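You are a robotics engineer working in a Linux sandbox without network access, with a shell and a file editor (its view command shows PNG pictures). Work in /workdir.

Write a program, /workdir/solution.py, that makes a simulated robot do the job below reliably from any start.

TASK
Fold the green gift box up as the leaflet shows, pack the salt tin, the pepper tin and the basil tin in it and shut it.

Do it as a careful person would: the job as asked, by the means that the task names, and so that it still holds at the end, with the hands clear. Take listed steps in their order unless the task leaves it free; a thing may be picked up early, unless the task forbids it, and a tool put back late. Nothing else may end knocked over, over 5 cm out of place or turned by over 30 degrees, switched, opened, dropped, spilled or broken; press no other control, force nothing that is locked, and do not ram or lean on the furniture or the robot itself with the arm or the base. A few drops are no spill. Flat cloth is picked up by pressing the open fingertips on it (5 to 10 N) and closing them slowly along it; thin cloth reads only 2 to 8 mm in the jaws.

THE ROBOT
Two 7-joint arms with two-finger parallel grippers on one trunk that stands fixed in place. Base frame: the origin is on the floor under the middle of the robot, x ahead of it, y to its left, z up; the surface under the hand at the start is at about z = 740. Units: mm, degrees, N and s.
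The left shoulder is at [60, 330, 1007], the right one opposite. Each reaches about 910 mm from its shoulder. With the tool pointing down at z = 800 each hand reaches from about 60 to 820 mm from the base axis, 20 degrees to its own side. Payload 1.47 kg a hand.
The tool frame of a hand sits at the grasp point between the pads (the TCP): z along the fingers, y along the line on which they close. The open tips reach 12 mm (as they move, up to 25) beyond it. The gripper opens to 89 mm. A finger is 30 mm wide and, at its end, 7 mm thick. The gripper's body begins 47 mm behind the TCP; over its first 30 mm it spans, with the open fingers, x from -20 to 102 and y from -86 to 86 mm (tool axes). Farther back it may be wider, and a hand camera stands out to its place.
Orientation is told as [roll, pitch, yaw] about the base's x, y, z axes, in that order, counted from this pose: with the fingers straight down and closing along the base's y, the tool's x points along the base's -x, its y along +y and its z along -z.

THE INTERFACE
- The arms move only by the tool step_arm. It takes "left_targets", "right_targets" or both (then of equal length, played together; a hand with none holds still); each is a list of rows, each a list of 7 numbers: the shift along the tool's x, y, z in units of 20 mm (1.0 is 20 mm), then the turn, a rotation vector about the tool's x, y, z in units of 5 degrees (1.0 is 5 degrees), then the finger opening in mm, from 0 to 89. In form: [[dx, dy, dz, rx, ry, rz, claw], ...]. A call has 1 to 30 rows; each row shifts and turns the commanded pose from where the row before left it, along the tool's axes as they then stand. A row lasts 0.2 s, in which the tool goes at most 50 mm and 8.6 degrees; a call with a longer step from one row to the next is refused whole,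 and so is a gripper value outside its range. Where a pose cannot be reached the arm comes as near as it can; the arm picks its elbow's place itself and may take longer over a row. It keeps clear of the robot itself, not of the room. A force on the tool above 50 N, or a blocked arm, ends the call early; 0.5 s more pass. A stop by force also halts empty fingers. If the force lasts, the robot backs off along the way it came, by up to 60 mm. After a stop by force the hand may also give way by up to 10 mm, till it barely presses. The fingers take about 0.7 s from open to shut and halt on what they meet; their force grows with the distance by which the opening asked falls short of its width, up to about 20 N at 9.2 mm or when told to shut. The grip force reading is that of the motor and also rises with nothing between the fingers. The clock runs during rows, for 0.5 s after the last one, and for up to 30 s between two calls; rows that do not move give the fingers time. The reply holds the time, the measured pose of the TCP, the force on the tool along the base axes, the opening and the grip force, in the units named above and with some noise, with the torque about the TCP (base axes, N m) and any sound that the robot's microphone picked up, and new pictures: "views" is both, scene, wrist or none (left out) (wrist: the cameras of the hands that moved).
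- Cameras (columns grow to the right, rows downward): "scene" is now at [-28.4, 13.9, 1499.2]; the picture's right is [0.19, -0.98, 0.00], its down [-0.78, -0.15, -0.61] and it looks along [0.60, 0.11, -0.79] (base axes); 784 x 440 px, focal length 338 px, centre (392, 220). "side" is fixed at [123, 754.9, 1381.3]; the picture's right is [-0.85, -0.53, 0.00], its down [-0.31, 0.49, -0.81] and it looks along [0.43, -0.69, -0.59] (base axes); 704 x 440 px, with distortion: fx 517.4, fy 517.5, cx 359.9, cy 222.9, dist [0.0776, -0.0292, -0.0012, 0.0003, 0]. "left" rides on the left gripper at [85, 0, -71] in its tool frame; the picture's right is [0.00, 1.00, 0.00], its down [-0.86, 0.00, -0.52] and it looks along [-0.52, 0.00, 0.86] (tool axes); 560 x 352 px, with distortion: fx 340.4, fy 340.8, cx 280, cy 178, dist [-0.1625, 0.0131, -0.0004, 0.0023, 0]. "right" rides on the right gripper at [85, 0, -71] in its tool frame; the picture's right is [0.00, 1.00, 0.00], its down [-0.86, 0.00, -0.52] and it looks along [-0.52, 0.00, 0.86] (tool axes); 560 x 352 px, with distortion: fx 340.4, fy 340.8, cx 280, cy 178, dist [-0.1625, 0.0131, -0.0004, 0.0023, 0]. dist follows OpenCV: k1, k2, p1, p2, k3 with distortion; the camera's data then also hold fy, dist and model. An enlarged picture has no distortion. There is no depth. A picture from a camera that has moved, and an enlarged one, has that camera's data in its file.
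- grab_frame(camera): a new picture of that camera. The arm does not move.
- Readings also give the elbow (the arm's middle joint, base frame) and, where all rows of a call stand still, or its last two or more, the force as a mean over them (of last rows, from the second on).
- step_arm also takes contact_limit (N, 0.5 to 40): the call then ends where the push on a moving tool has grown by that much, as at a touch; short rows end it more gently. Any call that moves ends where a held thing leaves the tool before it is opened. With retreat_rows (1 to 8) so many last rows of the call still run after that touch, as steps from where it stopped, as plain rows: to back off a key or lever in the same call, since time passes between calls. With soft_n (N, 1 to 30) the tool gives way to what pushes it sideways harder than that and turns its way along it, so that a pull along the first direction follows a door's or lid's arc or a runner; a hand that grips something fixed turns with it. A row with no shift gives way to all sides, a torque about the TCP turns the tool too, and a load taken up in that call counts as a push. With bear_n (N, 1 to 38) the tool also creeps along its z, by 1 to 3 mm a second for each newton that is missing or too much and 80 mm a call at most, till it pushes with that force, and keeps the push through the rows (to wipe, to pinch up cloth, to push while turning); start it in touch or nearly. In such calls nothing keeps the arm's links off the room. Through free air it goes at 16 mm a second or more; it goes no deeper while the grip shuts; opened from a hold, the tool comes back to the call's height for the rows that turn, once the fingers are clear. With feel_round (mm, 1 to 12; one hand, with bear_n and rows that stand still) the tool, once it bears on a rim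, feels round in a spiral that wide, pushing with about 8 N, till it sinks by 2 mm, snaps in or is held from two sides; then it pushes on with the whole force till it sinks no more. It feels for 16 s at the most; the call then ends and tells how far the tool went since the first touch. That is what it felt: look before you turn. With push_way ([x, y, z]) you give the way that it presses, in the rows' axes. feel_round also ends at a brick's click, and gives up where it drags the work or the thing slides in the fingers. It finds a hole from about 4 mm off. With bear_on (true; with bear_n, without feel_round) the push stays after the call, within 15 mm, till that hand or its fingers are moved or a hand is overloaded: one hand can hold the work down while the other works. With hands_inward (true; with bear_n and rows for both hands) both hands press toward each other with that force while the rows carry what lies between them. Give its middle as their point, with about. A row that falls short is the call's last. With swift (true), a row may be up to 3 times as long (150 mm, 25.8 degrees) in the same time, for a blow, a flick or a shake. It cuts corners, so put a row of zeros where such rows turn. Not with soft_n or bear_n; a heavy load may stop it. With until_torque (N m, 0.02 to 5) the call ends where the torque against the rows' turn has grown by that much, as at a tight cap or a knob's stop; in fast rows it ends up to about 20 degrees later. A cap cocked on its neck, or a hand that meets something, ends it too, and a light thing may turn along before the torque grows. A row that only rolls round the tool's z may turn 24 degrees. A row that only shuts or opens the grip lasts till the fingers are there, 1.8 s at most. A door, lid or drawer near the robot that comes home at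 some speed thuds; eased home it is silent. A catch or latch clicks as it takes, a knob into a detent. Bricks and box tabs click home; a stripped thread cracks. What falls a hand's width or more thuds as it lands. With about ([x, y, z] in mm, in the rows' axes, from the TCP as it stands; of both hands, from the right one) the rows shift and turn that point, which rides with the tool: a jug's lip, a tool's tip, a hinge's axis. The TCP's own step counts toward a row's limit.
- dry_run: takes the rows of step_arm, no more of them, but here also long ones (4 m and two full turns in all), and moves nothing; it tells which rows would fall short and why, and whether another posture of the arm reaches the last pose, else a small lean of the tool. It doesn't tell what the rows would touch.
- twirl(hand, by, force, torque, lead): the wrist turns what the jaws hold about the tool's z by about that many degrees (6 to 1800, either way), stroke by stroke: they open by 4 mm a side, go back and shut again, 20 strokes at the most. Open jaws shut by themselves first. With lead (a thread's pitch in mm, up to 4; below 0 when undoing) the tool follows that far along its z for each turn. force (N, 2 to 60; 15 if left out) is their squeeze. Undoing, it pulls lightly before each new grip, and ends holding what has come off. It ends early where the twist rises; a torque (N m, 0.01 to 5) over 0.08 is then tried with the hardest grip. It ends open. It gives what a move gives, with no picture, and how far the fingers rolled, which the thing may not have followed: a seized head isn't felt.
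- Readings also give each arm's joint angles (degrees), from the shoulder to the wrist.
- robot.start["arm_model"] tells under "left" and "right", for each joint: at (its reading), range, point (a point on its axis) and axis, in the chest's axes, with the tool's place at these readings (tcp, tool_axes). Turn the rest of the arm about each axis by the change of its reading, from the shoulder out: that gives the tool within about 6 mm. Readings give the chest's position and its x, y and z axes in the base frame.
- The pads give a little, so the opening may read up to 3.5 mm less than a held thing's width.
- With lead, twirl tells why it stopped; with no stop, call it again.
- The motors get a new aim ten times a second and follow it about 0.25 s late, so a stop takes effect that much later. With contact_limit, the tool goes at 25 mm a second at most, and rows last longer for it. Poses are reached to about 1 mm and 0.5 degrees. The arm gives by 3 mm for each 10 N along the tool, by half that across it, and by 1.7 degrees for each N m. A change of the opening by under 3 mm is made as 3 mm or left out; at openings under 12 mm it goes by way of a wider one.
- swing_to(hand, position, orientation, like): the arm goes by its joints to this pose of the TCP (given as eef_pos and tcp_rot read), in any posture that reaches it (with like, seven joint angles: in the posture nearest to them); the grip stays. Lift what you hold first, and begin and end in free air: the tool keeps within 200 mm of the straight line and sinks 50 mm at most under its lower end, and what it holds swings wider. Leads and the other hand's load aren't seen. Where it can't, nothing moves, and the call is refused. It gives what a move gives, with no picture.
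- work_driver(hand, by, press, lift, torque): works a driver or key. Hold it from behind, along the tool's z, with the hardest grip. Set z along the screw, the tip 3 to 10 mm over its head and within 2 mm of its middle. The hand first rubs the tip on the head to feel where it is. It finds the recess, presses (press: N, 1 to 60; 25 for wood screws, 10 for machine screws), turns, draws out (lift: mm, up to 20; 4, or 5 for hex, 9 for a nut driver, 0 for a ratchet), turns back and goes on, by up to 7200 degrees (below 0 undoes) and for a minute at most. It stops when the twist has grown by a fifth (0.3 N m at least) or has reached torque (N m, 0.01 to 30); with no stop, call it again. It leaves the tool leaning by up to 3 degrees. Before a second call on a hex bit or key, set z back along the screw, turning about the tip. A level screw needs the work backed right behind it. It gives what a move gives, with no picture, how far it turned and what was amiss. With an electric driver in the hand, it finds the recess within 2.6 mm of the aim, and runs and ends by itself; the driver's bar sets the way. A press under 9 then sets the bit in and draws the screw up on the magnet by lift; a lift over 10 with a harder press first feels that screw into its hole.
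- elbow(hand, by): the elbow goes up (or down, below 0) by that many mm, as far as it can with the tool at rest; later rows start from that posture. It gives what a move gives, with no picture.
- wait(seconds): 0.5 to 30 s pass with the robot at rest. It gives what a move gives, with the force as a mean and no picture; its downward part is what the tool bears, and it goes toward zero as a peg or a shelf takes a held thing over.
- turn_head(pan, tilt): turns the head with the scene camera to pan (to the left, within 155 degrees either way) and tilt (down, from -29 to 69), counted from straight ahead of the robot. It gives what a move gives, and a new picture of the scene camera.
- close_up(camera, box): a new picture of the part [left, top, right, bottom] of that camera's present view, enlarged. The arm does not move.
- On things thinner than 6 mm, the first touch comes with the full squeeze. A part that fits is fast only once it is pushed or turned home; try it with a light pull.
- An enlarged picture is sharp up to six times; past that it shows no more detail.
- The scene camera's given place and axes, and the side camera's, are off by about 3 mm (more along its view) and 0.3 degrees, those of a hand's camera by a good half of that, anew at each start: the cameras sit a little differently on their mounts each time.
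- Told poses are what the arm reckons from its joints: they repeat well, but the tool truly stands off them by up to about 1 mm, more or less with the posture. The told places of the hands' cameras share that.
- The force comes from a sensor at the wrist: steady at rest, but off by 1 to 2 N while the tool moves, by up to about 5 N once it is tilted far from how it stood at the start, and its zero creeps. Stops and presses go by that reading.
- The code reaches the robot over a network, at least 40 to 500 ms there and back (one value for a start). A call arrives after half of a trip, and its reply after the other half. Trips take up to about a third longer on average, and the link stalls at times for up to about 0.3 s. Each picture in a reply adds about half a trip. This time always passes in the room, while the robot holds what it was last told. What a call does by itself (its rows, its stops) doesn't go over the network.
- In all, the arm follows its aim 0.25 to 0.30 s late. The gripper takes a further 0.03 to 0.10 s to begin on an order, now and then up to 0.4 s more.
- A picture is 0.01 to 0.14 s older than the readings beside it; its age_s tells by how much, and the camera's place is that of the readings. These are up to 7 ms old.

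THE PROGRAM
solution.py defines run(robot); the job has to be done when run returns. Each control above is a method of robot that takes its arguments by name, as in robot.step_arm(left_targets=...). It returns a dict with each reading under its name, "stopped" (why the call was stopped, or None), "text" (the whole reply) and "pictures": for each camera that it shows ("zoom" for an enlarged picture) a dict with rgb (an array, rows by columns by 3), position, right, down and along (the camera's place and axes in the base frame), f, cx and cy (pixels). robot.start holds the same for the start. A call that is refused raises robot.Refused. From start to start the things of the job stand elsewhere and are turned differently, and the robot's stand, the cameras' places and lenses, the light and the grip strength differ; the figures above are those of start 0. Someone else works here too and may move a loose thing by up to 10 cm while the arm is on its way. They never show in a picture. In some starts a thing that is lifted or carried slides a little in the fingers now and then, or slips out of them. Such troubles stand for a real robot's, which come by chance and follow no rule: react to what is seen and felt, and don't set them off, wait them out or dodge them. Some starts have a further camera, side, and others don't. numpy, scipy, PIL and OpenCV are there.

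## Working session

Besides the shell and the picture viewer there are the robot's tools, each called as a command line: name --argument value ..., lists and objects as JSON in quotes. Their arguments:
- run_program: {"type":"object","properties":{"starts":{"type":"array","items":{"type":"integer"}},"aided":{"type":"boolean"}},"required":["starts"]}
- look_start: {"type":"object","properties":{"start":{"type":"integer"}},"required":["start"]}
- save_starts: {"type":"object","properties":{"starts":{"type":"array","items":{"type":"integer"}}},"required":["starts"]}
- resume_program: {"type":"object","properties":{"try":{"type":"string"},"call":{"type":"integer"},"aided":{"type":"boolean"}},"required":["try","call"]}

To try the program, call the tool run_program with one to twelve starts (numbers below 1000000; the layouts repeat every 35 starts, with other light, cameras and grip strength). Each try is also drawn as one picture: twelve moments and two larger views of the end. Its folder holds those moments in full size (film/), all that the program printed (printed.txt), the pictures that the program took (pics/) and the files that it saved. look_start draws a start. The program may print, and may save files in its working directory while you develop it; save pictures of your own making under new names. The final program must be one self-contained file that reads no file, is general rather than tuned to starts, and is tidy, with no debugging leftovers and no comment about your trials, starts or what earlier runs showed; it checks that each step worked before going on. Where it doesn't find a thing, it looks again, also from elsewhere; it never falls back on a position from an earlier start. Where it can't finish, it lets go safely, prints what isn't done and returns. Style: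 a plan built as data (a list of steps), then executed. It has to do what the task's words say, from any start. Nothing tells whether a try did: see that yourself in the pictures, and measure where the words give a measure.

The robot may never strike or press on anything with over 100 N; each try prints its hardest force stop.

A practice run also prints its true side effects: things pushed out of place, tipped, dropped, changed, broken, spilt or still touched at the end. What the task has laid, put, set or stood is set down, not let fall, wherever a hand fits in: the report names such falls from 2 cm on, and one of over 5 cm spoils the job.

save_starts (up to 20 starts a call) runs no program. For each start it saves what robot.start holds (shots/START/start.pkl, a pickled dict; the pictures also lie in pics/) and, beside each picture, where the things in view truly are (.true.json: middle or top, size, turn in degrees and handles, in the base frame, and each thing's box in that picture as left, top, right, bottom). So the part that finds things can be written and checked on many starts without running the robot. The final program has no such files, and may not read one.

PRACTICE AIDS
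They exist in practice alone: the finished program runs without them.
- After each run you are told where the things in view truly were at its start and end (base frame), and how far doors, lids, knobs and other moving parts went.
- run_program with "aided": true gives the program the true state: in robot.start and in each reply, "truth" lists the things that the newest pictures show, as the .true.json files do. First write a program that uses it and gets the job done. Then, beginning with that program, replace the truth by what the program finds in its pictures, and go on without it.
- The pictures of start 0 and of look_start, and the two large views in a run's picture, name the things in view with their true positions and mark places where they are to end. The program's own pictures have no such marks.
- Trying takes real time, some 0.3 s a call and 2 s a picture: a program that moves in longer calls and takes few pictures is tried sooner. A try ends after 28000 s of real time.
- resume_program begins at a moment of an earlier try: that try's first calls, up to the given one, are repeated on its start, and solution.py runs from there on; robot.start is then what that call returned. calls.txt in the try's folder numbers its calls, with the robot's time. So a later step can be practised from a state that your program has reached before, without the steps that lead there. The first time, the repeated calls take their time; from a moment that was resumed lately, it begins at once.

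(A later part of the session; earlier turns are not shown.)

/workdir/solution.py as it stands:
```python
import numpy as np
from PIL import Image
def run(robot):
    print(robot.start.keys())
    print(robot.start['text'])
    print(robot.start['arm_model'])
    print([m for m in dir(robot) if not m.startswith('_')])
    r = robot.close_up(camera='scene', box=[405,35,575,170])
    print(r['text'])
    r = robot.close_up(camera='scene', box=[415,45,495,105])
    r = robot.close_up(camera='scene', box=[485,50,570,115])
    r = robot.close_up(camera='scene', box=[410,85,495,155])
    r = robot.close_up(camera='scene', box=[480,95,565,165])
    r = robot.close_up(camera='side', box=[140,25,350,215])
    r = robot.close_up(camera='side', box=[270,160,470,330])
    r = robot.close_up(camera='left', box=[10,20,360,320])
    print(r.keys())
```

View /workdir/pics/leaf.png

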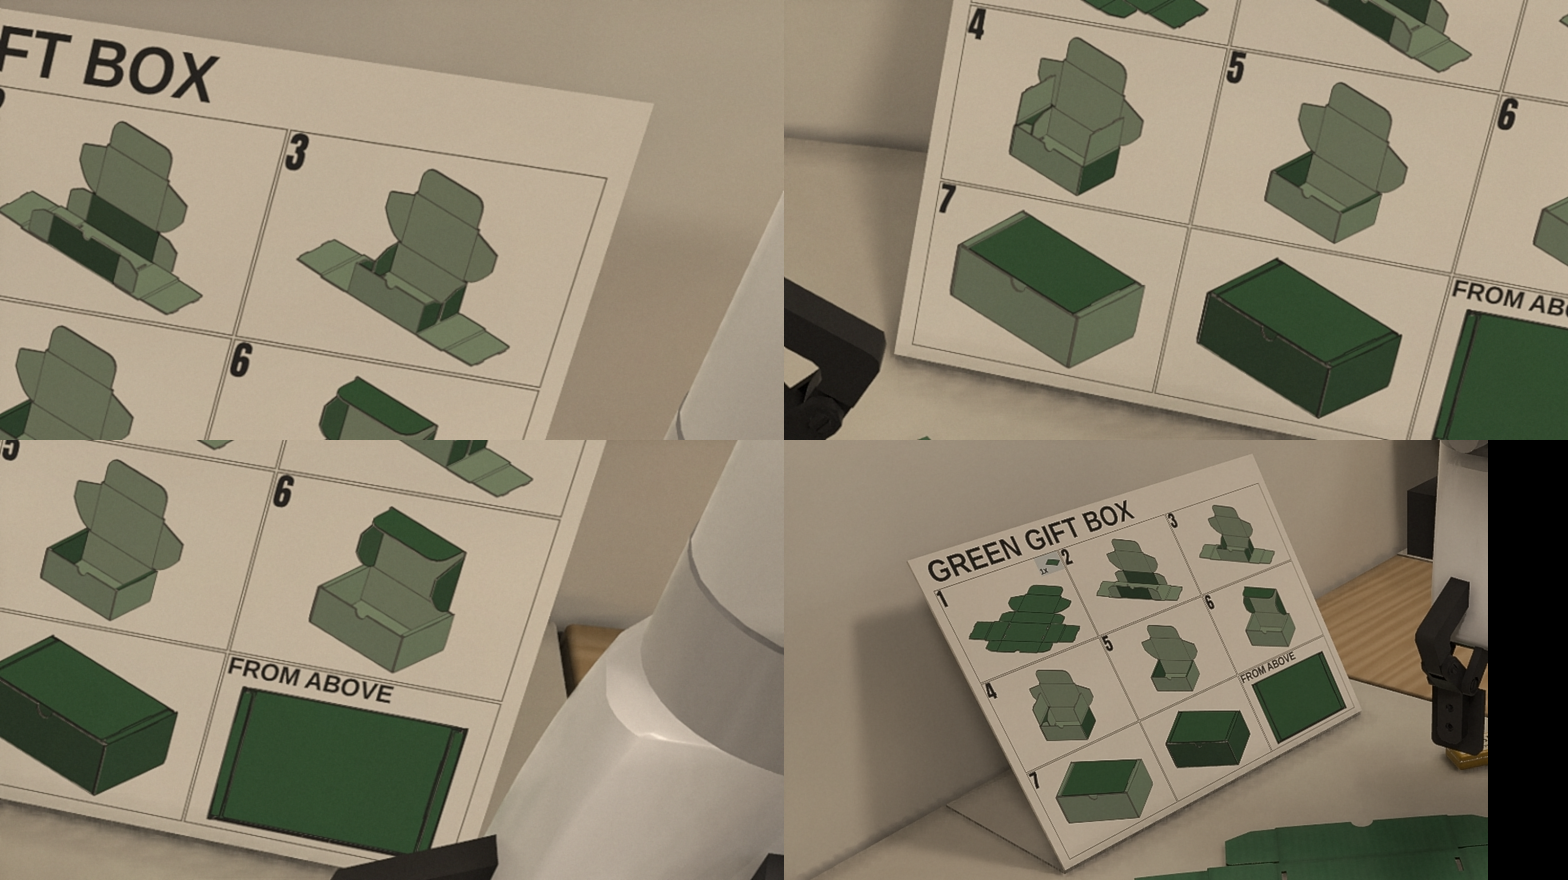

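View /workdir/pics/all.png

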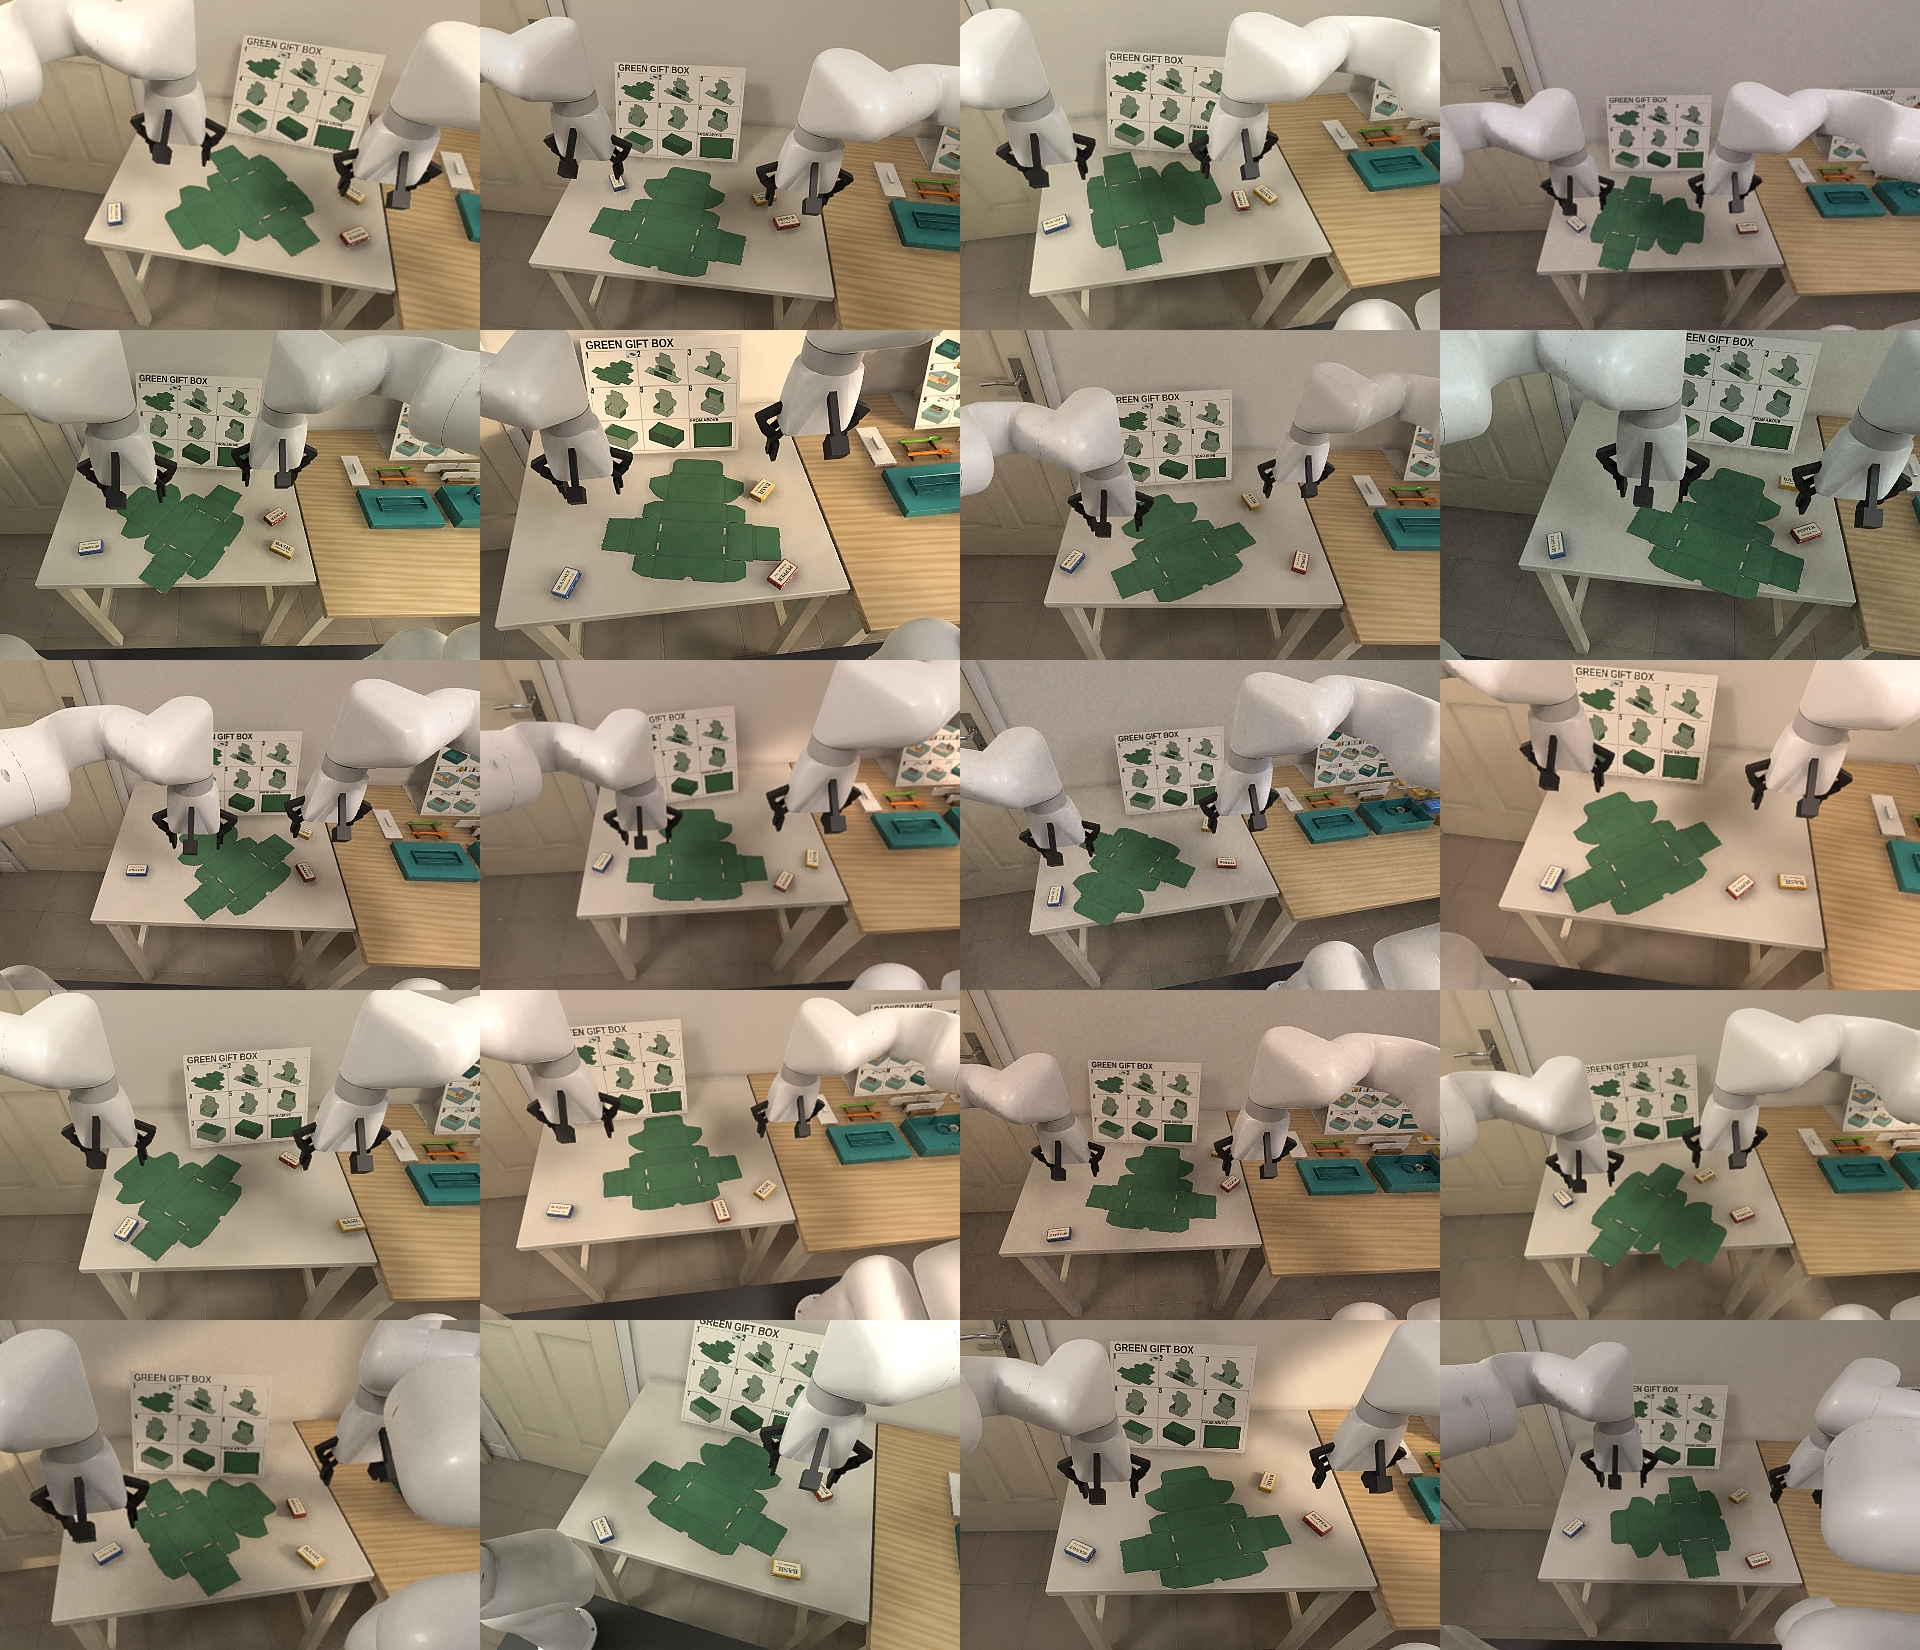

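```bash
cd /workdir; python3 - <<'EOF'
import pickle, numpy as np
for s in range(20):
    d=pickle.load(open(f'shots/{s}/start.pkl','rb'))
    print(s, d['chest position'], np.round(d['chest axes'][0],3), d['head pan, tilt'], d['left_eef_pos'], d['left_tcp_rot'], d['right_eef_pos'],d['right_tcp_rot'], d['left_joint angles'], d['right_joint angles'])
    print('    ', {k:(np.round(v['position']).tolist(), round(v['f']), v['rgb'].shape[:2]) for k,v in d['pictures'].items()})
print(d.keys()); print({k:v for k,v in d['pictures']['left'].items() if k!='rgb'})
import json
s=1
for s in (1,9):
  t={}
  for c in ('scene','left','right','side'):
    for x in json.load(open(f'shots/{s}/pics/000_{c}.true.json'))['things']: t[x['name']]=x
  b=t['green gift box']; c=np.array(b['centre']); a=np.radians(b['yaw'])
  R=np.array([[np.cos(a),-np.sin(a),0],[np.sin(a),np.cos(a),0],[0,0,1]])
  for k,v in t.items():
    print(k, {kk:np.round((np.array(v[kk])-c)@R,1).tolist() for kk in ('centre','top','pivot','handles') if kk in v}, np.round(np.array(v.get('axis',[0,0,0]))@R,2))
EOF
```

```text
0 [-0.0, 0.1, 1006.9] [1. 0. 0.] [10.7, 52.2] [432.6, 164.6, 1054.1] [0.0, 0.0, 0.1] [420.1, -194.6, 1037.2] [0.0, 0.3, 0.0] [39.8, -14.3, -14.0, 117.1, -3.5, 76.9, -152.8] [80.8, -30.1, -48.4, 122.7, -22.2, 79.4, -139.1]
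     {'scene': ([-28.0, 14.0, 1499.0], 338, (440, 784)), 'right': ([336.0, -195.0, 1109.0], 340, (352, 560)), 'left': ([348.0, 164.0, 1125.0], 340, (352, 560)), 'side': ([123.0, 755.0, 1381.0], 517, (440, 704))}
1 [-0.0, -0.1, 1007.0] [1. 0. 0.] [7.2, 49.2] [459.0, 264.3, 1038.1] [0.1, 0.0, 0.0] [439.8, -144.7, 1023.2] [0.0, 0.0, 0.0] [72.4, -26.1, -52.1, 119.4, -20.8, 78.2, -152.3] [83.3, -18.0, -50.7, 118.8, -14.5, 73.4, -141.7]
     {'scene': ([-25.0, 10.0, 1503.0], 334, (440, 784)), 'right': ([354.0, -144.0, 1094.0], 340, (352, 560)), 'left': ([373.0, 264.0, 1109.0], 340, (352, 560)), 'side': ([474.0, 741.0, 1415.0], 472, (440, 704))}
2 [0.0, 0.1, 1007.0] [1. 0. 0.] [-8.5, 52.7] [439.0, 146.7, 1041.7] [0.0, 0.0, 0.1] [420.6, -194.8, 1026.1] [0.0, -0.1, 0.0] [40.3, -11.6, -13.1, 116.6, -2.7, 74.7, -151.8] [80.5, -30.2, -48.8, 124.6, -22.9, 77.4, -138.8]
     {'scene': ([-28.0, -11.0, 1499.0], 319, (440, 784)), 'right': ([336.0, -195.0, 1097.0], 340, (352, 560)), 'left': ([355.0, 147.0, 1113.0], 340, (352, 560)), 'side': ([431.0, 611.0, 1515.0], 449, (440, 704))}
3 [-0.1, -0.0, 1006.9] [1. 0. 0.] [-2.0, 49.4] [437.2, 151.5, 1002.1] [0.0, 0.0, 0.0] [421.6, -190.5, 1016.5] [0.0, 0.0, 0.0] [39.6, -11.5, -13.2, 123.0, -2.8, 68.2, -152.3] [80.9, -29.3, -49.6, 125.5, -22.6, 75.5, -138.8]
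     {'scene': ([-24.0, -3.0, 1503.0], 263, (440, 784)), 'right': ([336.0, -191.0, 1087.0], 340, (352, 560)), 'left': ([352.0, 151.0, 1073.0], 340, (352, 560)), 'side': ([452.0, -566.0, 1606.0], 434, (440, 704))}
4 [-0.1, 0.1, 1006.9] [1. 0. 0.] [-0.8, 55.4] [365.7, 139.8, 1077.4] [0.0, 0.0, -0.1] [443.2, -131.6, 1040.1] [0.2, 0.0, 0.0] [61.4, -25.5, -23.1, 121.1, -9.8, 82.7, -138.5] [55.2, -10.4, -25.6, 114.9, -4.5, 74.4, -148.9]
     {'scene': ([-30.0, -1.0, 1495.0], 293, (440, 784)), 'right': ([358.0, -132.0, 1111.0], 340, (352, 560)), 'left': ([280.0, 139.0, 1148.0], 340, (352, 560)), 'side': ([306.0, 772.0, 1429.0], 533, (440, 704))}
5 [0.0, -0.0, 1007.0] [1. 0. 0.] [-6.2, 56.8] [442.9, 133.5, 985.9] [0.0, 0.0, 0.1] [400.8, -231.6, 1081.8] [0.0, 0.0, 0.1] [40.1, -8.3, -12.2, 122.6, -1.9, 65.5, -151.2] [77.3, -37.5, -43.2, 120.1, -24.6, 89.2, -139.1]
     {'scene': ([-32.0, -8.0, 1493.0], 360, (440, 784)), 'right': ([316.0, -232.0, 1153.0], 340, (352, 560)), 'left': ([359.0, 134.0, 1057.0], 340, (352, 560)), 'side': ([197.0, -661.0, 1465.0], 562, (440, 704))}
6 [0.0, 0.0, 1006.9] [1. 0. 0.] [0.4, 50.6] [445.7, 124.0, 991.7] [0.0, 0.0, 0.0] [561.1, -275.3, 983.6] [0.2, 0.1, -0.1] [40.4, -7.1, -11.8, 120.5, -1.6, 66.4, -150.6] [114.5, -38.2, -89.5, 104.6, -38.9, 78.8, -145.9]
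     {'scene': ([-26.0, 0.0, 1501.0], 320, (440, 784)), 'right': ([476.0, -276.0, 1055.0], 340, (352, 560)), 'left': ([361.0, 123.0, 1063.0], 340, (352, 560)), 'side': ([394.0, 591.0, 1515.0], 424, (440, 704))}
7 [-0.0, -0.0, 1006.9] [1. 0. 0.] [7.2, 54.7] [386.4, 63.5, 1052.6] [-0.1, -0.1, 0.0] [398.7, -234.8, 1038.1] [-0.1, 0.0, 0.0] [37.1, -11.4, 2.0, 115.0, 0.4, 76.2, -141.2] [76.2, -39.3, -45.1, 127.6, -27.0, 83.2, -138.2]
     {'scene': ([-30.0, 9.0, 1496.0], 363, (440, 784)), 'right': ([314.0, -235.0, 1109.0], 340, (352, 560)), 'left': ([302.0, 64.0, 1124.0], 340, (352, 560)), 'side': ([385.0, 701.0, 1512.0], 450, (440, 704))}
8 [-0.1, 0.1, 1006.8] [1. 0. 0.] [2.3, 53.0] [387.1, 58.2, 1051.3] [-0.1, -0.1, 0.0] [413.9, -206.8, 1066.3] [0.0, 0.0, 0.0] [36.5, -10.6, 2.9, 114.4, 0.6, 76.0, -140.8] [79.7, -32.7, -45.8, 119.8, -22.9, 84.7, -139.0]
     {'scene': ([-28.0, 3.0, 1498.0], 278, (440, 784)), 'right': ([330.0, -207.0, 1137.0], 340, (352, 560)), 'left': ([303.0, 59.0, 1123.0], 340, (352, 560)), 'side': ([153.0, 975.0, 1528.0], 584, (440, 704))}
9 [-0.1, -0.1, 1007.0] [1. 0. 0.] [-3.7, 53.7] [458.0, 65.6, 980.7] [0.0, 0.0, 0.0] [385.6, -255.0, 1082.3] [0.1, -0.2, 0.1] [28.5, 1.1, 5.1, 113.3, -0.1, 65.5, -146.3] [74.8, -42.8, -41.2, 122.9, -26.6, 91.6, -138.9]
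     {'scene': ([-29.0, -5.0, 1497.0], 294, (440, 784)), 'right': ([300.0, -255.0, 1153.0], 340, (352, 560)), 'left': ([373.0, 65.0, 1052.0], 340, (352, 560)), 'side': ([398.0, -775.0, 1534.0], 447, (440, 704))}
10 [-0.2, -0.1, 1007.0] [1. 0. 0.] [-10.1, 52.4] [438.1, 149.4, 1008.1] [-0.1, 0.1, 0.0] [398.6, -234.5, 1074.4] [-0.1, 0.0, 0.1] [39.8, -11.3, -13.2, 121.9, -2.6, 69.2, -152.2] [76.8, -38.3, -43.2, 121.6, -25.2, 88.5, -139.0]
     {'scene': ([-28.0, -13.0, 1499.0], 271, (440, 784)), 'right': ([313.0, -234.0, 1146.0], 340, (352, 560)), 'left': ([352.0, 149.0, 1079.0], 340, (352, 560)), 'side': ([408.0, -786.0, 1384.0], 554, (440, 704))}
11 [-0.1, 0.1, 1007.0] [1. 0. 0.] [8.2, 57.5] [441.8, 227.6, 1038.7] [0.0, 0.0, -0.1] [430.5, -169.9, 1047.4] [-0.1, -0.1, 0.1] [71.6, -25.6, -46.9, 121.1, -18.8, 77.6, -148.3] [84.6, -25.5, -50.3, 118.3, -19.8, 79.3, -139.0]
     {'scene': ([-33.0, 10.0, 1492.0], 335, (440, 784)), 'right': ([346.0, -170.0, 1118.0], 340, (352, 560)), 'left': ([358.0, 228.0, 1110.0], 340, (352, 560)), 'side': ([120.0, 820.0, 1835.0], 584, (440, 704))}
12 [-0.1, -0.1, 1007.0] [1. 0. 0.] [-1.4, 52.0] [427.8, 176.2, 1058.6] [0.0, 0.0, 0.1] [395.2, -240.7, 1070.2] [0.0, 0.0, 0.1] [39.3, -16.2, -14.3, 118.0, -4.0, 77.7, -153.6] [76.0, -39.8, -43.0, 123.1, -25.9, 88.4, -138.9]
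     {'scene': ([-27.0, -2.0, 1500.0], 308, (440, 784)), 'right': ([310.0, -240.0, 1141.0], 340, (352, 560)), 'left': ([342.0, 176.0, 1130.0], 340, (352, 560)), 'side': ([426.0, -758.0, 1549.0], 441, (440, 704))}
13 [-0.0, 0.0, 1007.0] [1. 0. 0.] [-6.5, 57.5] [432.8, 164.0, 1058.1] [0.0, 0.0, 0.0] [476.5, -285.2, 974.7] [-0.1, 0.0, -0.1] [39.8, -14.3, -13.8, 116.4, -3.5, 77.5, -152.9] [80.8, -27.7, -65.5, 125.0, -26.9, 69.5, -151.8]
     {'scene': ([-33.0, -8.0, 1492.0], 293, (440, 784)), 'right': ([391.0, -285.0, 1045.0], 340, (352, 560)), 'left': ([347.0, 164.0, 1129.0], 340, (352, 560)), 'side': ([332.0, 774.0, 1386.0], 511, (440, 704))}
14 [0.1, 0.2, 1006.9] [1. 0. 0.] [-2.3, 51.7] [488.5, 216.2, 981.4] [-0.1, 0.0, 0.1] [417.3, -199.9, 1046.2] [0.0, -0.1, 0.0] [96.6, -23.6, -72.9, 119.6, -24.1, 69.5, -145.8] [80.9, -31.9, -47.7, 122.2, -23.4, 81.2, -138.4]
     {'scene': ([-27.0, -3.0, 1500.0], 281, (440, 784)), 'right': ([332.0, -200.0, 1117.0], 340, (352, 560)), 'left': ([403.0, 216.0, 1052.0], 340, (352, 560)), 'side': ([460.0, 724.0, 1522.0], 473, (440, 704))}
15 [-0.1, -0.0, 1007.1] [1. 0. 0.] [-3.4, 51.1] [447.8, 116.5, 987.1] [0.0, 0.0, 0.0] [428.2, -175.5, 1059.0] [0.0, -0.1, 0.0] [31.8, -5.8, -2.8, 120.1, -0.3, 65.7, -150.9] [83.7, -26.5, -49.2, 117.2, -20.0, 81.4, -139.2]
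     {'scene': ([-26.0, -5.0, 1501.0], 289, (440, 784)), 'right': ([343.0, -175.0, 1130.0], 340, (352, 560)), 'left': ([362.0, 117.0, 1058.0], 340, (352, 560)), 'side': ([556.0, -524.0, 1577.0], 404, (440, 704))}
16 [-0.1, 0.0, 1006.9] [1. 0. 0.] [-8.8, 50.2] [378.2, 101.6, 1070.2] [0.0, 0.0, 0.0] [440.9, -358.2, 1054.5] [-0.1, 0.0, 0.0] [43.7, -17.1, -6.8, 117.4, -2.0, 79.6, -142.5] [-62.7, -30.0, 46.0, 120.7, 21.3, 81.7, 156.0]
     {'scene': ([-26.0, -12.0, 1502.0], 352, (440, 784)), 'right': ([356.0, -358.0, 1125.0], 340, (352, 560)), 'left': ([293.0, 101.0, 1141.0], 340, (352, 560)), 'side': ([432.0, 588.0, 1412.0], 488, (440, 704))}
17 [-0.1, 0.1, 1006.9] [1. 0. 0.] [17.3, 58.5] [298.8, 651.7, 1023.9] [0.0, 0.1, 0.0] [388.3, -50.8, 1055.0] [0.0, 0.0, 0.0] [-33.5, -15.8, -17.7, 123.0, -5.0, 72.2, 131.0] [36.1, -9.5, 3.9, 112.7, 0.7, 76.8, -140.2]
     {'scene': ([-37.0, 20.0, 1491.0], 335, (440, 784)), 'right': ([302.0, -51.0, 1126.0], 340, (352, 560)), 'left': ([213.0, 651.0, 1095.0], 340, (352, 560)), 'side': ([337.0, -597.0, 1398.0], 534, (440, 704))}
18 [0.0, 0.0, 1006.8] [1. 0. 0.] [-1.1, 54.4] [448.5, 115.7, 976.7] [-0.1, 0.0, 0.1] [442.7, -344.2, 1001.9] [0.0, 0.0, 0.0] [26.5, -5.2, 2.3, 121.1, 0.3, 64.0, -151.2] [69.2, -38.8, -56.9, 127.3, -32.4, 78.4, -153.6]
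     {'scene': ([-29.0, -2.0, 1496.0], 346, (440, 784)), 'right': ([357.0, -345.0, 1073.0], 340, (352, 560)), 'left': ([363.0, 114.0, 1048.0], 340, (352, 560)), 'side': ([890.0, -693.0, 1499.0], 463, (440, 704))}
19 [-0.2, -0.1, 1007.0] [1. 0. 0.] [1.0, 54.0] [456.9, 72.8, 1034.9] [0.0, 0.0, 0.0] [417.5, -332.5, 1032.0] [0.0, 0.0, 0.1] [29.0, -1.2, 3.9, 107.1, 0.1, 74.1, -147.1] [-59.8, -37.3, 45.5, 127.9, 26.0, 81.2, 154.8]
     {'scene': ([-29.0, 1.0, 1497.0], 274, (440, 784)), 'right': ([332.0, -333.0, 1103.0], 340, (352, 560)), 'left': ([372.0, 72.0, 1106.0], 340, (352, 560)), 'side': ([316.0, 640.0, 1411.0], 452, (440, 704))}
dict_keys(['stopped', 'text', 'time_s', 'left_eef_pos', 'left_tcp_rot', 'left_wrist_force', 'left_ft_torque', 'left_finger_gap', 'left_gripper_force', 'left_joint angles', 'left_elbow', 'right_eef_pos', 'right_tcp_rot', 'right_wrist_force', 'right_ft_torque', 'right_finger_gap', 'right_gripper_force', 'right_joint angles', 'right_elbow', 'chest position', 'chest axes', 'head pan, tilt', 'pictures', 'arm_model'])
{'position': array([ 371.6,   72.1, 1105.9]), 'right': array([ 1.e-04,  1.e+00, -2.e-04]), 'down': array([ 0.8549, -0.    ,  0.5187]), 'along': array([ 5.187e-01, -2.000e-04, -8.549e-01]), 'f': 340.4, 'cx': 280.0, 'cy': 178.0, 'fy': 340.8, 'dist': array([-0.1625,  0.0131, -0.0004,  0.0023,  0.    ]), 'model': 'radial', 'age_s': 0.041}
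green gift box {'centre': [0.0, 0.0, 0.0]} [0. 0. 0.]
salt tin {'centre': [-215.6, 155.9, 8.0]} [0. 0. 0.]
green gift box inside {'top': [-0.5, 4.0, 2.0]} [0. 0. 0.]
pepper tin {'centre': [325.5, 122.6, 8.0]} [0. 0. 0.]
basil tin {'centre': [252.2, 202.2, 8.0]} [0. 0. 0.]
green gift box left front ear {'centre': [-109.6, -84.0, 0.0], 'pivot': [-85.2, -86.0, 0.0], 'handles': [[-127.3, -79.1, 0.0]]} [0.01 1.   0.  ]
green gift box right inner wall {'centre': [189.5, -0.9, 0.0], 'pivot': [158.3, -0.7, 0.0], 'handles': [[212.7, -1.1, 0.0]]} [-0.01 -1.    0.  ]
green gift box left outer wall {'centre': [-119.9, 0.4, 0.0], 'pivot': [-88.7, 0.2, 0.0]} [0.01 1.   0.  ]
green gift box left wall top {'centre': [-155.3, 1.1, 0.0], 'pivot': [-151.2, 0.6, 0.0]} [0.01 1.   0.  ]
green gift box front wall {'centre': [-0.6, -85.7, 0.0], 'pivot': [-0.4, -54.5, 0.0]} [-1.    0.01  0.  ]
green gift box left inner wall {'centre': [-189.5, 0.9, 0.0], 'pivot': [-158.3, 0.7, 0.0], 'handles': [[-212.7, 1.1, 0.0]]} [0.01 1.   0.  ]
green gift box right wall top {'centre': [155.3, -1.1, 0.0], 'pivot': [151.2, -0.6, 0.0]} [-0.01 -1.    0.  ]
green gift box right outer wall {'centre': [119.9, -0.4, 0.0], 'pivot': [88.7, -0.2, 0.0]} [-0.01 -1.    0.  ]
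green gift box right front ear {'centre': [108.1, -84.5, 0.0], 'pivot': [84.2, -86.4, 0.0], 'handles': [[126.8, -81.1, 0.0]]} [-0.01 -1.    0.  ]
green gift box left back ear {'centre': [-108.1, 84.5, 0.0], 'pivot': [-84.2, 86.4, 0.0], 'handles': [[-126.8, 81.1, 0.0]]} [0.01 1.   0.  ]
green gift box back wall {'centre': [0.6, 85.7, 0.0], 'pivot': [0.4, 54.5, 0.0]} [ 1.   -0.01  0.  ]
green gift box {'centre': [0.0, 0.0, 0.0]} [0. 0. 0.]
salt tin {'centre': [-301.6, 22.2, 8.0]} [0. 0. 0.]
green gift box inside {'top': [-0.2, 4.0, 2.0]} [0. 0. 0.]
pepper tin {'centre': [264.3, -56.2, 8.0]} [0. 0. 0.]
basil tin {'centre': [374.0, 29.6, 8.0]} [0. 0. 0.]
green gift box left front ear {'centre': [-108.7, -84.8, 0.0], 'pivot': [-84.6, -86.5, 0.0], 'handles': [[-126.9, -80.8, 0.0]]} [-0.  1.  0.]
green gift box left outer wall {'centre': [-120.1, -1.3, 0.0], 'pivot': [-89.1, -0.7, 0.0]} [-0.  1.  0.]
green gift box left wall top {'centre': [-155.2, -1.1, 0.0], 'pivot': [-152.2, -1.0, 0.0]} [-0.  1.  0.]
green gift box left inner wall {'centre': [-189.2, -0.9, 0.0], 'pivot': [-158.1, -1.3, 0.0], 'handles': [[-213.2, -1.2, 0.0]]} [-0.  1.  0.]
green gift box front wall {'centre': [-0.5, -85.1, 0.0], 'pivot': [-0.2, -54.1, 0.0]} [-1. -0.  0.]
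green gift box left back ear {'centre': [-109.5, 83.4, 0.0], 'pivot': [-85.6, 85.6, 0.0], 'handles': [[-127.3, 79.4, 0.0]]} [-0.  1.  0.]
green gift box back wall {'centre': [-0.5, 85.1, 0.0], 'pivot': [-0.8, 54.0, 0.0]} [1. 0. 0.]
green gift box right front ear {'centre': [108.6, -84.4, 0.0], 'pivot': [84.7, -86.7, 0.0], 'handles': [[126.4, -80.5, 0.0]]} [ 0. -1.  0.]
green gift box left lid wing {'centre': [-101.0, 168.9, 0.0], 'pivot': [-77.9, 167.2, 0.0], 'handles': [[-124.5, 178.7, 0.0]]} [-0.  1.  0.]
green gift box right outer wall {'centre': [119.2, 0.2, 0.0], 'pivot': [88.1, -0.4, 0.0]} [ 0. -1.  0.]
green gift box right inner wall {'centre': [188.2, 0.9, 0.0], 'pivot': [157.2, 0.2, 0.0], 'handles': [[212.3, 0.1, 0.0]]} [ 0. -1.  0.]
```

```bash
cd /workdir; python3 - <<'EOF'
import json, numpy as np, collections
acc=collections.defaultdict(list)
for s in range(20):
  t={}
  for c in ('scene','left','right','side'):
    for x in json.load(open(f'shots/{s}/pics/000_{c}.true.json'))['things']: t[x['name']]=x
  b=t['green gift box']; c=np.array(b['centre']); a=np.radians(b['yaw'])
  R=np.array([[np.cos(a),-np.sin(a),0],[np.sin(a),np.cos(a),0],[0,0,1]])
  for k,v in t.items():
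    if 'tin' in k: continue
    for kk in ('centre','top','pivot','handles'):
        if kk in v: acc[k,kk].append(((np.array(v[kk]).ravel()-c)@R))
for k in sorted(acc): print(k, np.round(np.mean(acc[k],0),1), len(acc[k]))
EOF
mkdir -p dev; cat > dev/lib0.py <<'EOF'
import numpy as np, time, pickle
from scipy.spatial.transform import Rotation as Rot
R0=np.diag([-1.,1.,-1.])
def rpy(r,p,y): return Rot.from_euler('xyz',[r,p,y],degrees=True).as_matrix()@R0
def to_rpy(R): return Rot.from_matrix(R@R0.T).as_euler('xyz',degrees=True)
def rot(axis,deg):
    a=np.asarray(axis,float); return Rot.from_rotvec(a/np.linalg.norm(a)*np.radians(deg)).as_matrix()
def V(*a): return np.array(a,float)
X,Y,Z=np.eye(3)
class Bot:
    def __init__(s,robot):
        s.r=robot; s.last=dict(robot.start); s.gap={h:float(np.clip(robot.start[h+'_finger_gap'],0,89)) for h in('left','right')}
        s.truth={}; s.note(robot.start); s.n=0
    def note(s,rep):
        s.last.update(rep)
        for t in (rep.get('truth') or []): s.truth[t['name'].replace('green gift box ','').replace('green gift box','box')]=t
        return rep
    def call(s,name,**k):
        s.n+=1
        return s.note(getattr(s.r,name)(**k))
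    def pose(s,h): return np.array(s.last[h+'_eef_pos'],float), rpy(*s.last[h+'_tcp_rot'])
    def force(s,h): return np.array(s.last[h+'_wrist_force'],float)
    def rows(s,start,poses):
        p,R=start; out=[]
        for q,Q,g in poses:
            out.append([*(R.T@(q-p)/20),*(np.degrees(Rot.from_matrix(R.T@Q).as_rotvec())/5),float(g)]); p,R=q,Q
        return [[float(v) for v in r] for r in out]
    def line(s,a,b,step=40,turn=8,n=None):
        (p,R,g),(q,Q,g2)=a,b
        rv=Rot.from_matrix(R.T@Q).as_rotvec()
        n=n or max(1,int(np.ceil(max(np.linalg.norm(q-p)/step,np.degrees(np.linalg.norm(rv))/turn))))
        return [(p+(q-p)*i/n,R@Rot.from_rotvec(rv*i/n).as_matrix(),g2) for i in range(1,n+1)]
    def path(s,h,way,step=40,turn=8):
        cur=(*s.pose(h),s.gap[h]); out=[]
        for w in way:
            w=(cur[0] if w[0] is None else np.array(w[0],float), cur[1] if len(w)<2 or w[1] is None else w[1], cur[2] if len(w)<3 or w[2] is None else w[2])
            out+=s.line(cur,w,step,turn); cur=w
        return out
    def play(s,paths,**k):
        n=max(len(p) for p in paths.values())
        paths={h:p+[p[-1]]*(n-len(p)) for h,p in paths.items()}
        for i in range(0,n,30):
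            args={h+'_targets':s.rows(s.pose(h),p[i:i+30]) for h,p in paths.items()}
            kk=dict(k)
            if i+30<n: kk.pop('views',None)
            rep=s.call('step_arm',**args,**kk)
            for h,p in paths.items(): s.gap[h]=p[i:i+30][-1][2]
            if rep['stopped']: print('   STOP',rep['stopped']); break
        return rep
    def go(s,h,*way,step=40,turn=8,**k): return s.play({h:s.path(h,way,step,turn)},**k)
    def show(s,h,tag=''):
        L=s.last; print(f"[{s.n}] t={L['time_s']} {tag} {h} p={L[h+'_eef_pos']} r={L[h+'_tcp_rot']} F={L[h+'_wrist_force']} gap={L[h+'_finger_gap']} gf={L[h+'_gripper_force']} q={L[h+'_joint angles']}")
    def angles(s):
        return {k:t['now'] for k,t in s.truth.items() if 'now' in t}
def project(cam,P):
    d=np.asarray(P,float)-cam['position']
    x,y,z=d@cam['right'],d@cam['down'],d@cam['along']; x,y=x/z,y/z
    k1,k2,p1,p2,k3=cam['dist'] if 'dist' in cam else (0,0,0,0,0)
    r2=x*x+y*y; f=1+k1*r2+k2*r2**2+k3*r2**3
    return np.stack([cam['f']*(x*f+2*p1*x*y+p2*(r2+2*x*x))+cam['cx'],cam.get('fy',cam['f'])*(y*f+p1*(r2+2*y*y)+2*p2*x*y)+cam['cy']],-1)
def zoom(b,camera,P,half):
    cam=b.cams[camera]
    u,v=project(cam,P); H,W=cam['rgb'].shape[:2]; r=half*cam['f']/np.linalg.norm(np.asarray(P)-cam['position'])
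    box=[max(0,u-r*W/H),max(0,v-r),min(W,u+r*W/H),min(H,v+r)]
    return b.call('close_up',camera=camera,box=[int(x) for x in box])['pictures']['zoom']
EOF
cat > dev/e1.py <<'EOF'
def run(robot):
    b=Bot(robot); b.cams=dict(robot.start['pictures'])
    # look down at the blank with the left camera vertical
    r=b.play({'right':b.path('right',[(V(400,-450,1000),)]),'left':b.path('left',[(V(560,-60,1080),rpy(0,31,0))])},views='wrist')
    print(r['text']); b.show('left')
    b.cams.update(r['pictures'])
    for bx in ([90,0,470,240],[100,60,290,180],[270,60,460,180]):
        b.call('close_up',camera='left',box=bx)
    r=b.go('left',(V(450,150,900),rpy(0,0,0),0),(V(450,200,790),))
    print(r['text'])
    r=b.go('left',(V(450,200,740),),contact_limit=3)
    print(r['text'])
    r=b.go('left',(None,),(None,),(None,))
    b.show('left')
    r=b.go('left',(b.pose('left')[0]+V(0,0,30),))
    b.show('left')
    zoom(b,'side',b.pose('left')[0]+V(0,0,50),110)
    zoom(b,'scene',b.pose('left')[0]+V(0,0,50),130)
    for g in (89,60,40,20,10):
        r=b.go('left',(V(450,200,790),None,g),(None,),(None,),(None,))
        r=b.go('left',(V(450,200,740),),contact_limit=3)
        b.show('left',str(g))
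        r=b.go('left',(V(450,200,790),None,g))
    # side views of the hand from the other hand
    r=b.play({'left':b.path('left',[(V(450,100,900),rpy(0,0,90),0)]),'right':b.path('right',[(V(450,-200,950),rpy(0,0,0))])})
    b.show('left'); b.show('right')
    r=b.go('right',(V(450,-150,950),rpy(0,-59,90)),views='wrist')
    b.show('right')
    print(r['text'])
    print(len(r['truth']),b.angles())
EOF
cat dev/lib0.py dev/e1.py > solution.py
```

```text
('green gift box', 'centre') [0. 0. 0.] 20
('green gift box back wall', 'centre') [-0.1 85.7  0. ] 17
('green gift box back wall', 'pivot') [-0.1 54.1  0. ] 17
('green gift box front wall', 'centre') [ -0.3 -85.2   0. ] 17
('green gift box front wall', 'pivot') [ -0.1 -54.    0. ] 17
('green gift box inside', 'top') [-0.   3.9  2. ] 20
('green gift box left back ear', 'centre') [-108.7   84.2    0. ] 14
('green gift box left back ear', 'handles') [-126.8   80.2    0. ] 14
('green gift box left back ear', 'pivot') [-84.9  86.1   0. ] 14
('green gift box left front ear', 'centre') [-108.9  -84.     0. ] 16
('green gift box left front ear', 'handles') [-126.9  -80.2    0. ] 16
('green gift box left front ear', 'pivot') [-85.1 -86.2   0. ] 16
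('green gift box left inner wall', 'centre') [-189.2    0.     0. ] 15
('green gift box left inner wall', 'handles') [-2.125e+02  1.000e-01  0.000e+00] 15
('green gift box left inner wall', 'pivot') [-1.582e+02  1.000e-01  0.000e+00] 15
('green gift box left lid wing', 'centre') [-100.4  169.5    0. ] 12
('green gift box left lid wing', 'handles') [-123.4  179.6    0. ] 12
('green gift box left lid wing', 'pivot') [-77.3 167.6   0. ] 12
('green gift box left outer wall', 'centre') [-120.1   -0.     0. ] 15
('green gift box left outer wall', 'pivot') [-88.4  -0.1   0. ] 15
('green gift box left wall top', 'centre') [-155.1    0.     0. ] 15
('green gift box left wall top', 'pivot') [-1.514e+02  1.000e-01  0.000e+00] 15
('green gift box lid', 'centre') [ -0.6 169.8   0. ] 10
('green gift box lid', 'pivot') [ -0.2 117.1   0. ] 10
('green gift box right back ear', 'centre') [108.7  83.9   0. ] 10
('green gift box right back ear', 'handles') [126.8  80.2   0. ] 10
('green gift box right back ear', 'pivot') [84.9 86.   0. ] 10
('green gift box right front ear', 'centre') [108.5 -84.4   0. ] 16
('green gift box right front ear', 'handles') [126.6 -80.5   0. ] 16
('green gift box right front ear', 'pivot') [ 84.6 -86.3   0. ] 16
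('green gift box right inner wall', 'centre') [189.1  -0.3   0. ] 15
('green gift box right inner wall', 'handles') [212.4  -0.5   0. ] 15
('green gift box right inner wall', 'pivot') [158.1  -0.4   0. ] 15
('green gift box right lid wing', 'centre') [ 99.8 169.8   0. ] 8
('green gift box right lid wing', 'handles') [122.7 180.4   0. ] 8
('green gift box right lid wing', 'pivot') [ 76.7 168.    0. ] 8
('green gift box right outer wall', 'centre') [119.8  -0.3   0. ] 16
('green gift box right outer wall', 'pivot') [88.3 -0.2  0. ] 16
('green gift box right wall top', 'centre') [154.9  -0.3   0. ] 14
('green gift box right wall top', 'pivot') [151.2  -0.4   0. ] 14
('green gift box tuck flap', 'centre') [ -0.7 249.8   0. ] 8
('green gift box tuck flap', 'handles') [ -0.9 270.    0. ] 8
('green gift box tuck flap', 'pivot') [ -0.9 221.9   0. ] 8
```

run_program --starts '[9]' --aided true

```text
start 9: the program ran to its end; ended at 38 s after 27 calls; force stops 0; side effects: none; picture: runs/003_start9/film.png
truly, at the start (base frame, mm): green gift box middle [534.0, -63.0, 741.0], turned -93.0 degrees; salt tin middle [572.0, 237.0, 749.0], turned 156.0 degrees; green gift box inside top [538.0, -63.0, 743.0], turned -93.0 degrees; pepper tin middle [464.0, -324.0, 749.0], turned 143.0 degrees; basil tin middle [544.0, -438.0, 749.0], turned 162.0 degrees; green gift box left front ear middle [455.0, 50.0, 741.0], turned to -0.0 degrees (shut 90.0, open 0.0); green gift box left outer wall middle [539.0, 57.0, 741.0], turned to -0.0 degrees (shut 90.0, open 0.0); green gift box left wall top middle [541.0, 92.0, 741.0], turned to 0.0 degrees (shut 90.0, open 0.0); green gift box left inner wall middle [543.0, 126.0, 741.0], turned to 0.0 degrees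 (shut 90.0, open 0.0); green gift box front wall middle [449.0, -58.0, 741.0], turned to 0.0 degrees (shut 90.0, open 0.0); green gift box left back ear middle [623.0, 42.0, 741.0], turned to 0.0 degrees (shut 90.0, open 0.0); green gift box back wall middle [619.0, -67.0, 741.0], turned to -0.0 degrees (shut 90.0, open 0.0); green gift box right front ear middle [444.0, -167.0, 741.0], turned to -0.0 degrees (shut 90.0, open 0.0); green gift box left lid wing middle [708.0, 29.0, 741.0], turned to 0.0 degrees (shut 90.0, open 0.0); green gift box right outer wall middle [528.0, -182.0, 741.0], turned to -0.0 degrees (shut 90.0, open 0.0); green gift box right inner wall middle [525.0, -251.0, 741.0], turned to 0.0 degrees (shut 90.0, open 0.0)
truly, at the end (base frame, mm): green gift box middle [534.0, -63.0, 741.0], turned -93.0 degrees; salt tin middle [572.0, 237.0, 749.0], turned 156.0 degrees; green gift box inside top [538.0, -63.0, 743.0], turned -93.0 degrees; pepper tin middle [464.0, -324.0, 749.0], turned 143.0 degrees; basil tin middle [544.0, -438.0, 749.0], turned 162.0 degrees; green gift box left front ear middle [455.0, 50.0, 741.0], turned to -0.0 degrees (shut 90.0, open 0.0); green gift box left wall top middle [541.0, 92.0, 741.0], turned to 0.0 degrees (shut 90.0, open 0.0); green gift box left inner wall middle [543.0, 126.0, 741.0], turned to 0.0 degrees (shut 90.0, open 0.0); green gift box left outer wall middle [539.0, 57.0, 741.0], turned to -0.0 degrees (shut 90.0, open 0.0); green gift box right front ear middle [444.0, -167.0, 741.0], turned to -0.0 degrees (shut 90.0, open 0.0); green gift box right outer wall middle [528.0, -182.0, 741.0], turned to -0.0 degrees (shut 90.0, open 0.0); green gift box front wall middle [449.0, -58.0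, 741.0], turned to 0.0 degrees (shut 90.0, open 0.0); green gift box right wall top middle [526.0, -217.0, 741.0], turned to 0.0 degrees (shut 90.0, open 0.0); green gift box right inner wall middle [525.0, -251.0, 741.0], turned to 0.0 degrees (shut 90.0, open 0.0); green gift box left back ear middle [623.0, 42.0, 741.0], turned to 0.0 degrees (shut 90.0, open 0.0); green gift box right back ear middle [612.0, -175.0, 741.0], turned to 0.0 degrees (shut 90.0, open 0.0)
truly, parts that move: green gift box left front ear turns from 90 (shut) to 0 (open) degrees: -0 at the start, -0 to -0 on the way, -0 at the end; green gift box left outer wall turns from 90 (shut) to 0 (open) degrees: -0 at the start, -0 to -0 on the way, -0 at the end; green gift box left wall top turns from 90 (shut) to 0 (open) degrees: 0 at the start, 0 to 0 on the way, 0 at the end; green gift box left inner wall turns from 90 (shut) to 0 (open) degrees: 0 at the start, 0 to 0 on the way, 0 at the end; green gift box front wall turns from 90 (shut) to 0 (open) degrees: 0 at the start, 0 to 0 on the way, 0 at the end; green gift box left back ear turns from 90 (shut) to 0 (open) degrees: 0 at the start, 0 to 0 on the way, 0 at the end; green gift box back wall turns from 90 (shut) to 0 (open) degrees: -0 at the start, -0 to -0 on the way, -0 at the end; green gift box right front ear turns from 90 (shut) to 0 (open) degrees: -0 at the start, -0 to -0 on the way, -0 at the end
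ine, as far along as the tool got
[18] t=22.6 40 left p=[449.4, 200.3, 764.2] r=[-0.1, 0.0, 0.5] F=[-0.3, 0.0, 1.1] gap=39.9 gf=0.0 q=[12.5, 12.0, 5.6, 141.5, -2.5, 26.5, -159.3]
   STOP stopped in row 2 (left hand): the force on the tool changed by as much as was asked; the commanded pose now lies on the row's line, as far along as the tool got
[21] t=27.3 20 left p=[450.3, 199.7, 765.3] r=[-0.1, -0.1, 0.5] F=[0.1, 0.1, 0.8] gap=20.1 gf=0.0 q=[12.1, 11.9, 6.1, 141.4, -2.7, 26.6, -159.1]
   STOP stopped in row 2 (left hand): the force on the tool changed by as much as was asked; the commanded pose now lies on the row's line, as far along as the tool got
[24] t=31.9 10 left p=[449.8, 200.2, 765.2] r=[-0.1, -0.1, 0.5] F=[-0.1, 0.0, 0.9] gap=9.9 gf=0.1 q=[11.6, 11.9, 6.5, 141.5, -2.9, 26.6, -159.0]
[26] t=35.7  left p=[450.8, 99.7, 900.6] r=[0.1, 0.1, 90.1] F=[-0.5, 0.2, 0.0] gap=0.0 gf=22.8 q=[20.8, 1.7, 9.7, 126.6, -0.2, 51.8, -59.3]
[26] t=35.7  right p=[450.3, -200.3, 949.8] r=[0.1, -0.1, 0.1] F=[-0.3, 0.1, 0.2] gap=88.9 gf=0.0 q=[94.1, -30.1, -67.3, 129.1, -30.2, 66.5, -137.3]
[27] t=38.3  right p=[449.6, -163.2, 950.8] r=[14.0, -40.6, 53.0] F=[0.1, -0.6, 0.3] gap=88.9 gf=0.1 q=[102.3, -115.7, -68.9, 143.3, -80.9, 81.2, -175.5]
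time_s: 38.3
left_eef_pos: [450.8, 99.8, 900.3]
left_tcp_rot: [0.2, 0.1, 89.9]
left_wrist_force: [-0.1, 0.0, 0.1]
left_ft_torque: [0.01, -0.02, -0.01]
left_finger_gap: 0.0
left_gripper_force: 23.0
left_joint angles: [20.8, 1.7, 9.7, 126.6, -0.2, 51.8, -59.5]
left_elbow: [112.9, 300.2, 1298.1]
right_eef_pos: [449.6, -163.2, 950.8]
right_tcp_rot: [14.0, -40.6, 53.0]
right_wrist_force: [0.1, -0.6, 0.3]
right_ft_torque: [0.05, 0.02, 0.04]
right_finger_gap: 88.9
right_gripper_force: 0.1
right_joint angles: [102.3, -115.7, -68.9, 143.3, -80.9, 81.2, -175.5]
right_elbow: [166.1, -585.0, 897.1]
right hand out of reach, approached as far as the arm can: row 10 (row 10: joint 2, 7 at its end (1 is at the shoulder); short by 3.0 mm and 8.0 degrees)
right joints allow a turn about the tool's z of: [360.0, 0.0]
chest position: [-0.1, -0.1, 1007.0]
chest axes: [[1.0, 0.0001, 0.0], [-0.0001, 1.0, 0.0], [0.0, 0.0, 1.0]]
head pan, tilt: [-3.7, 53.7]
16 {'left front ear': -0.0, 'left outer wall': -0.0, 'left wall top': 0.0, 'left inner wall': 0.0, 'front wall': 0.0, 'left back ear': 0.0, 'back wall': -0.0, 'right front ear': -0.0, 'left lid wing': 0.0, 'right outer wall': -0.0, 'right inner wall': 0.0, 'right back ear': 0.0, 'right wall top': 0.0}
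```

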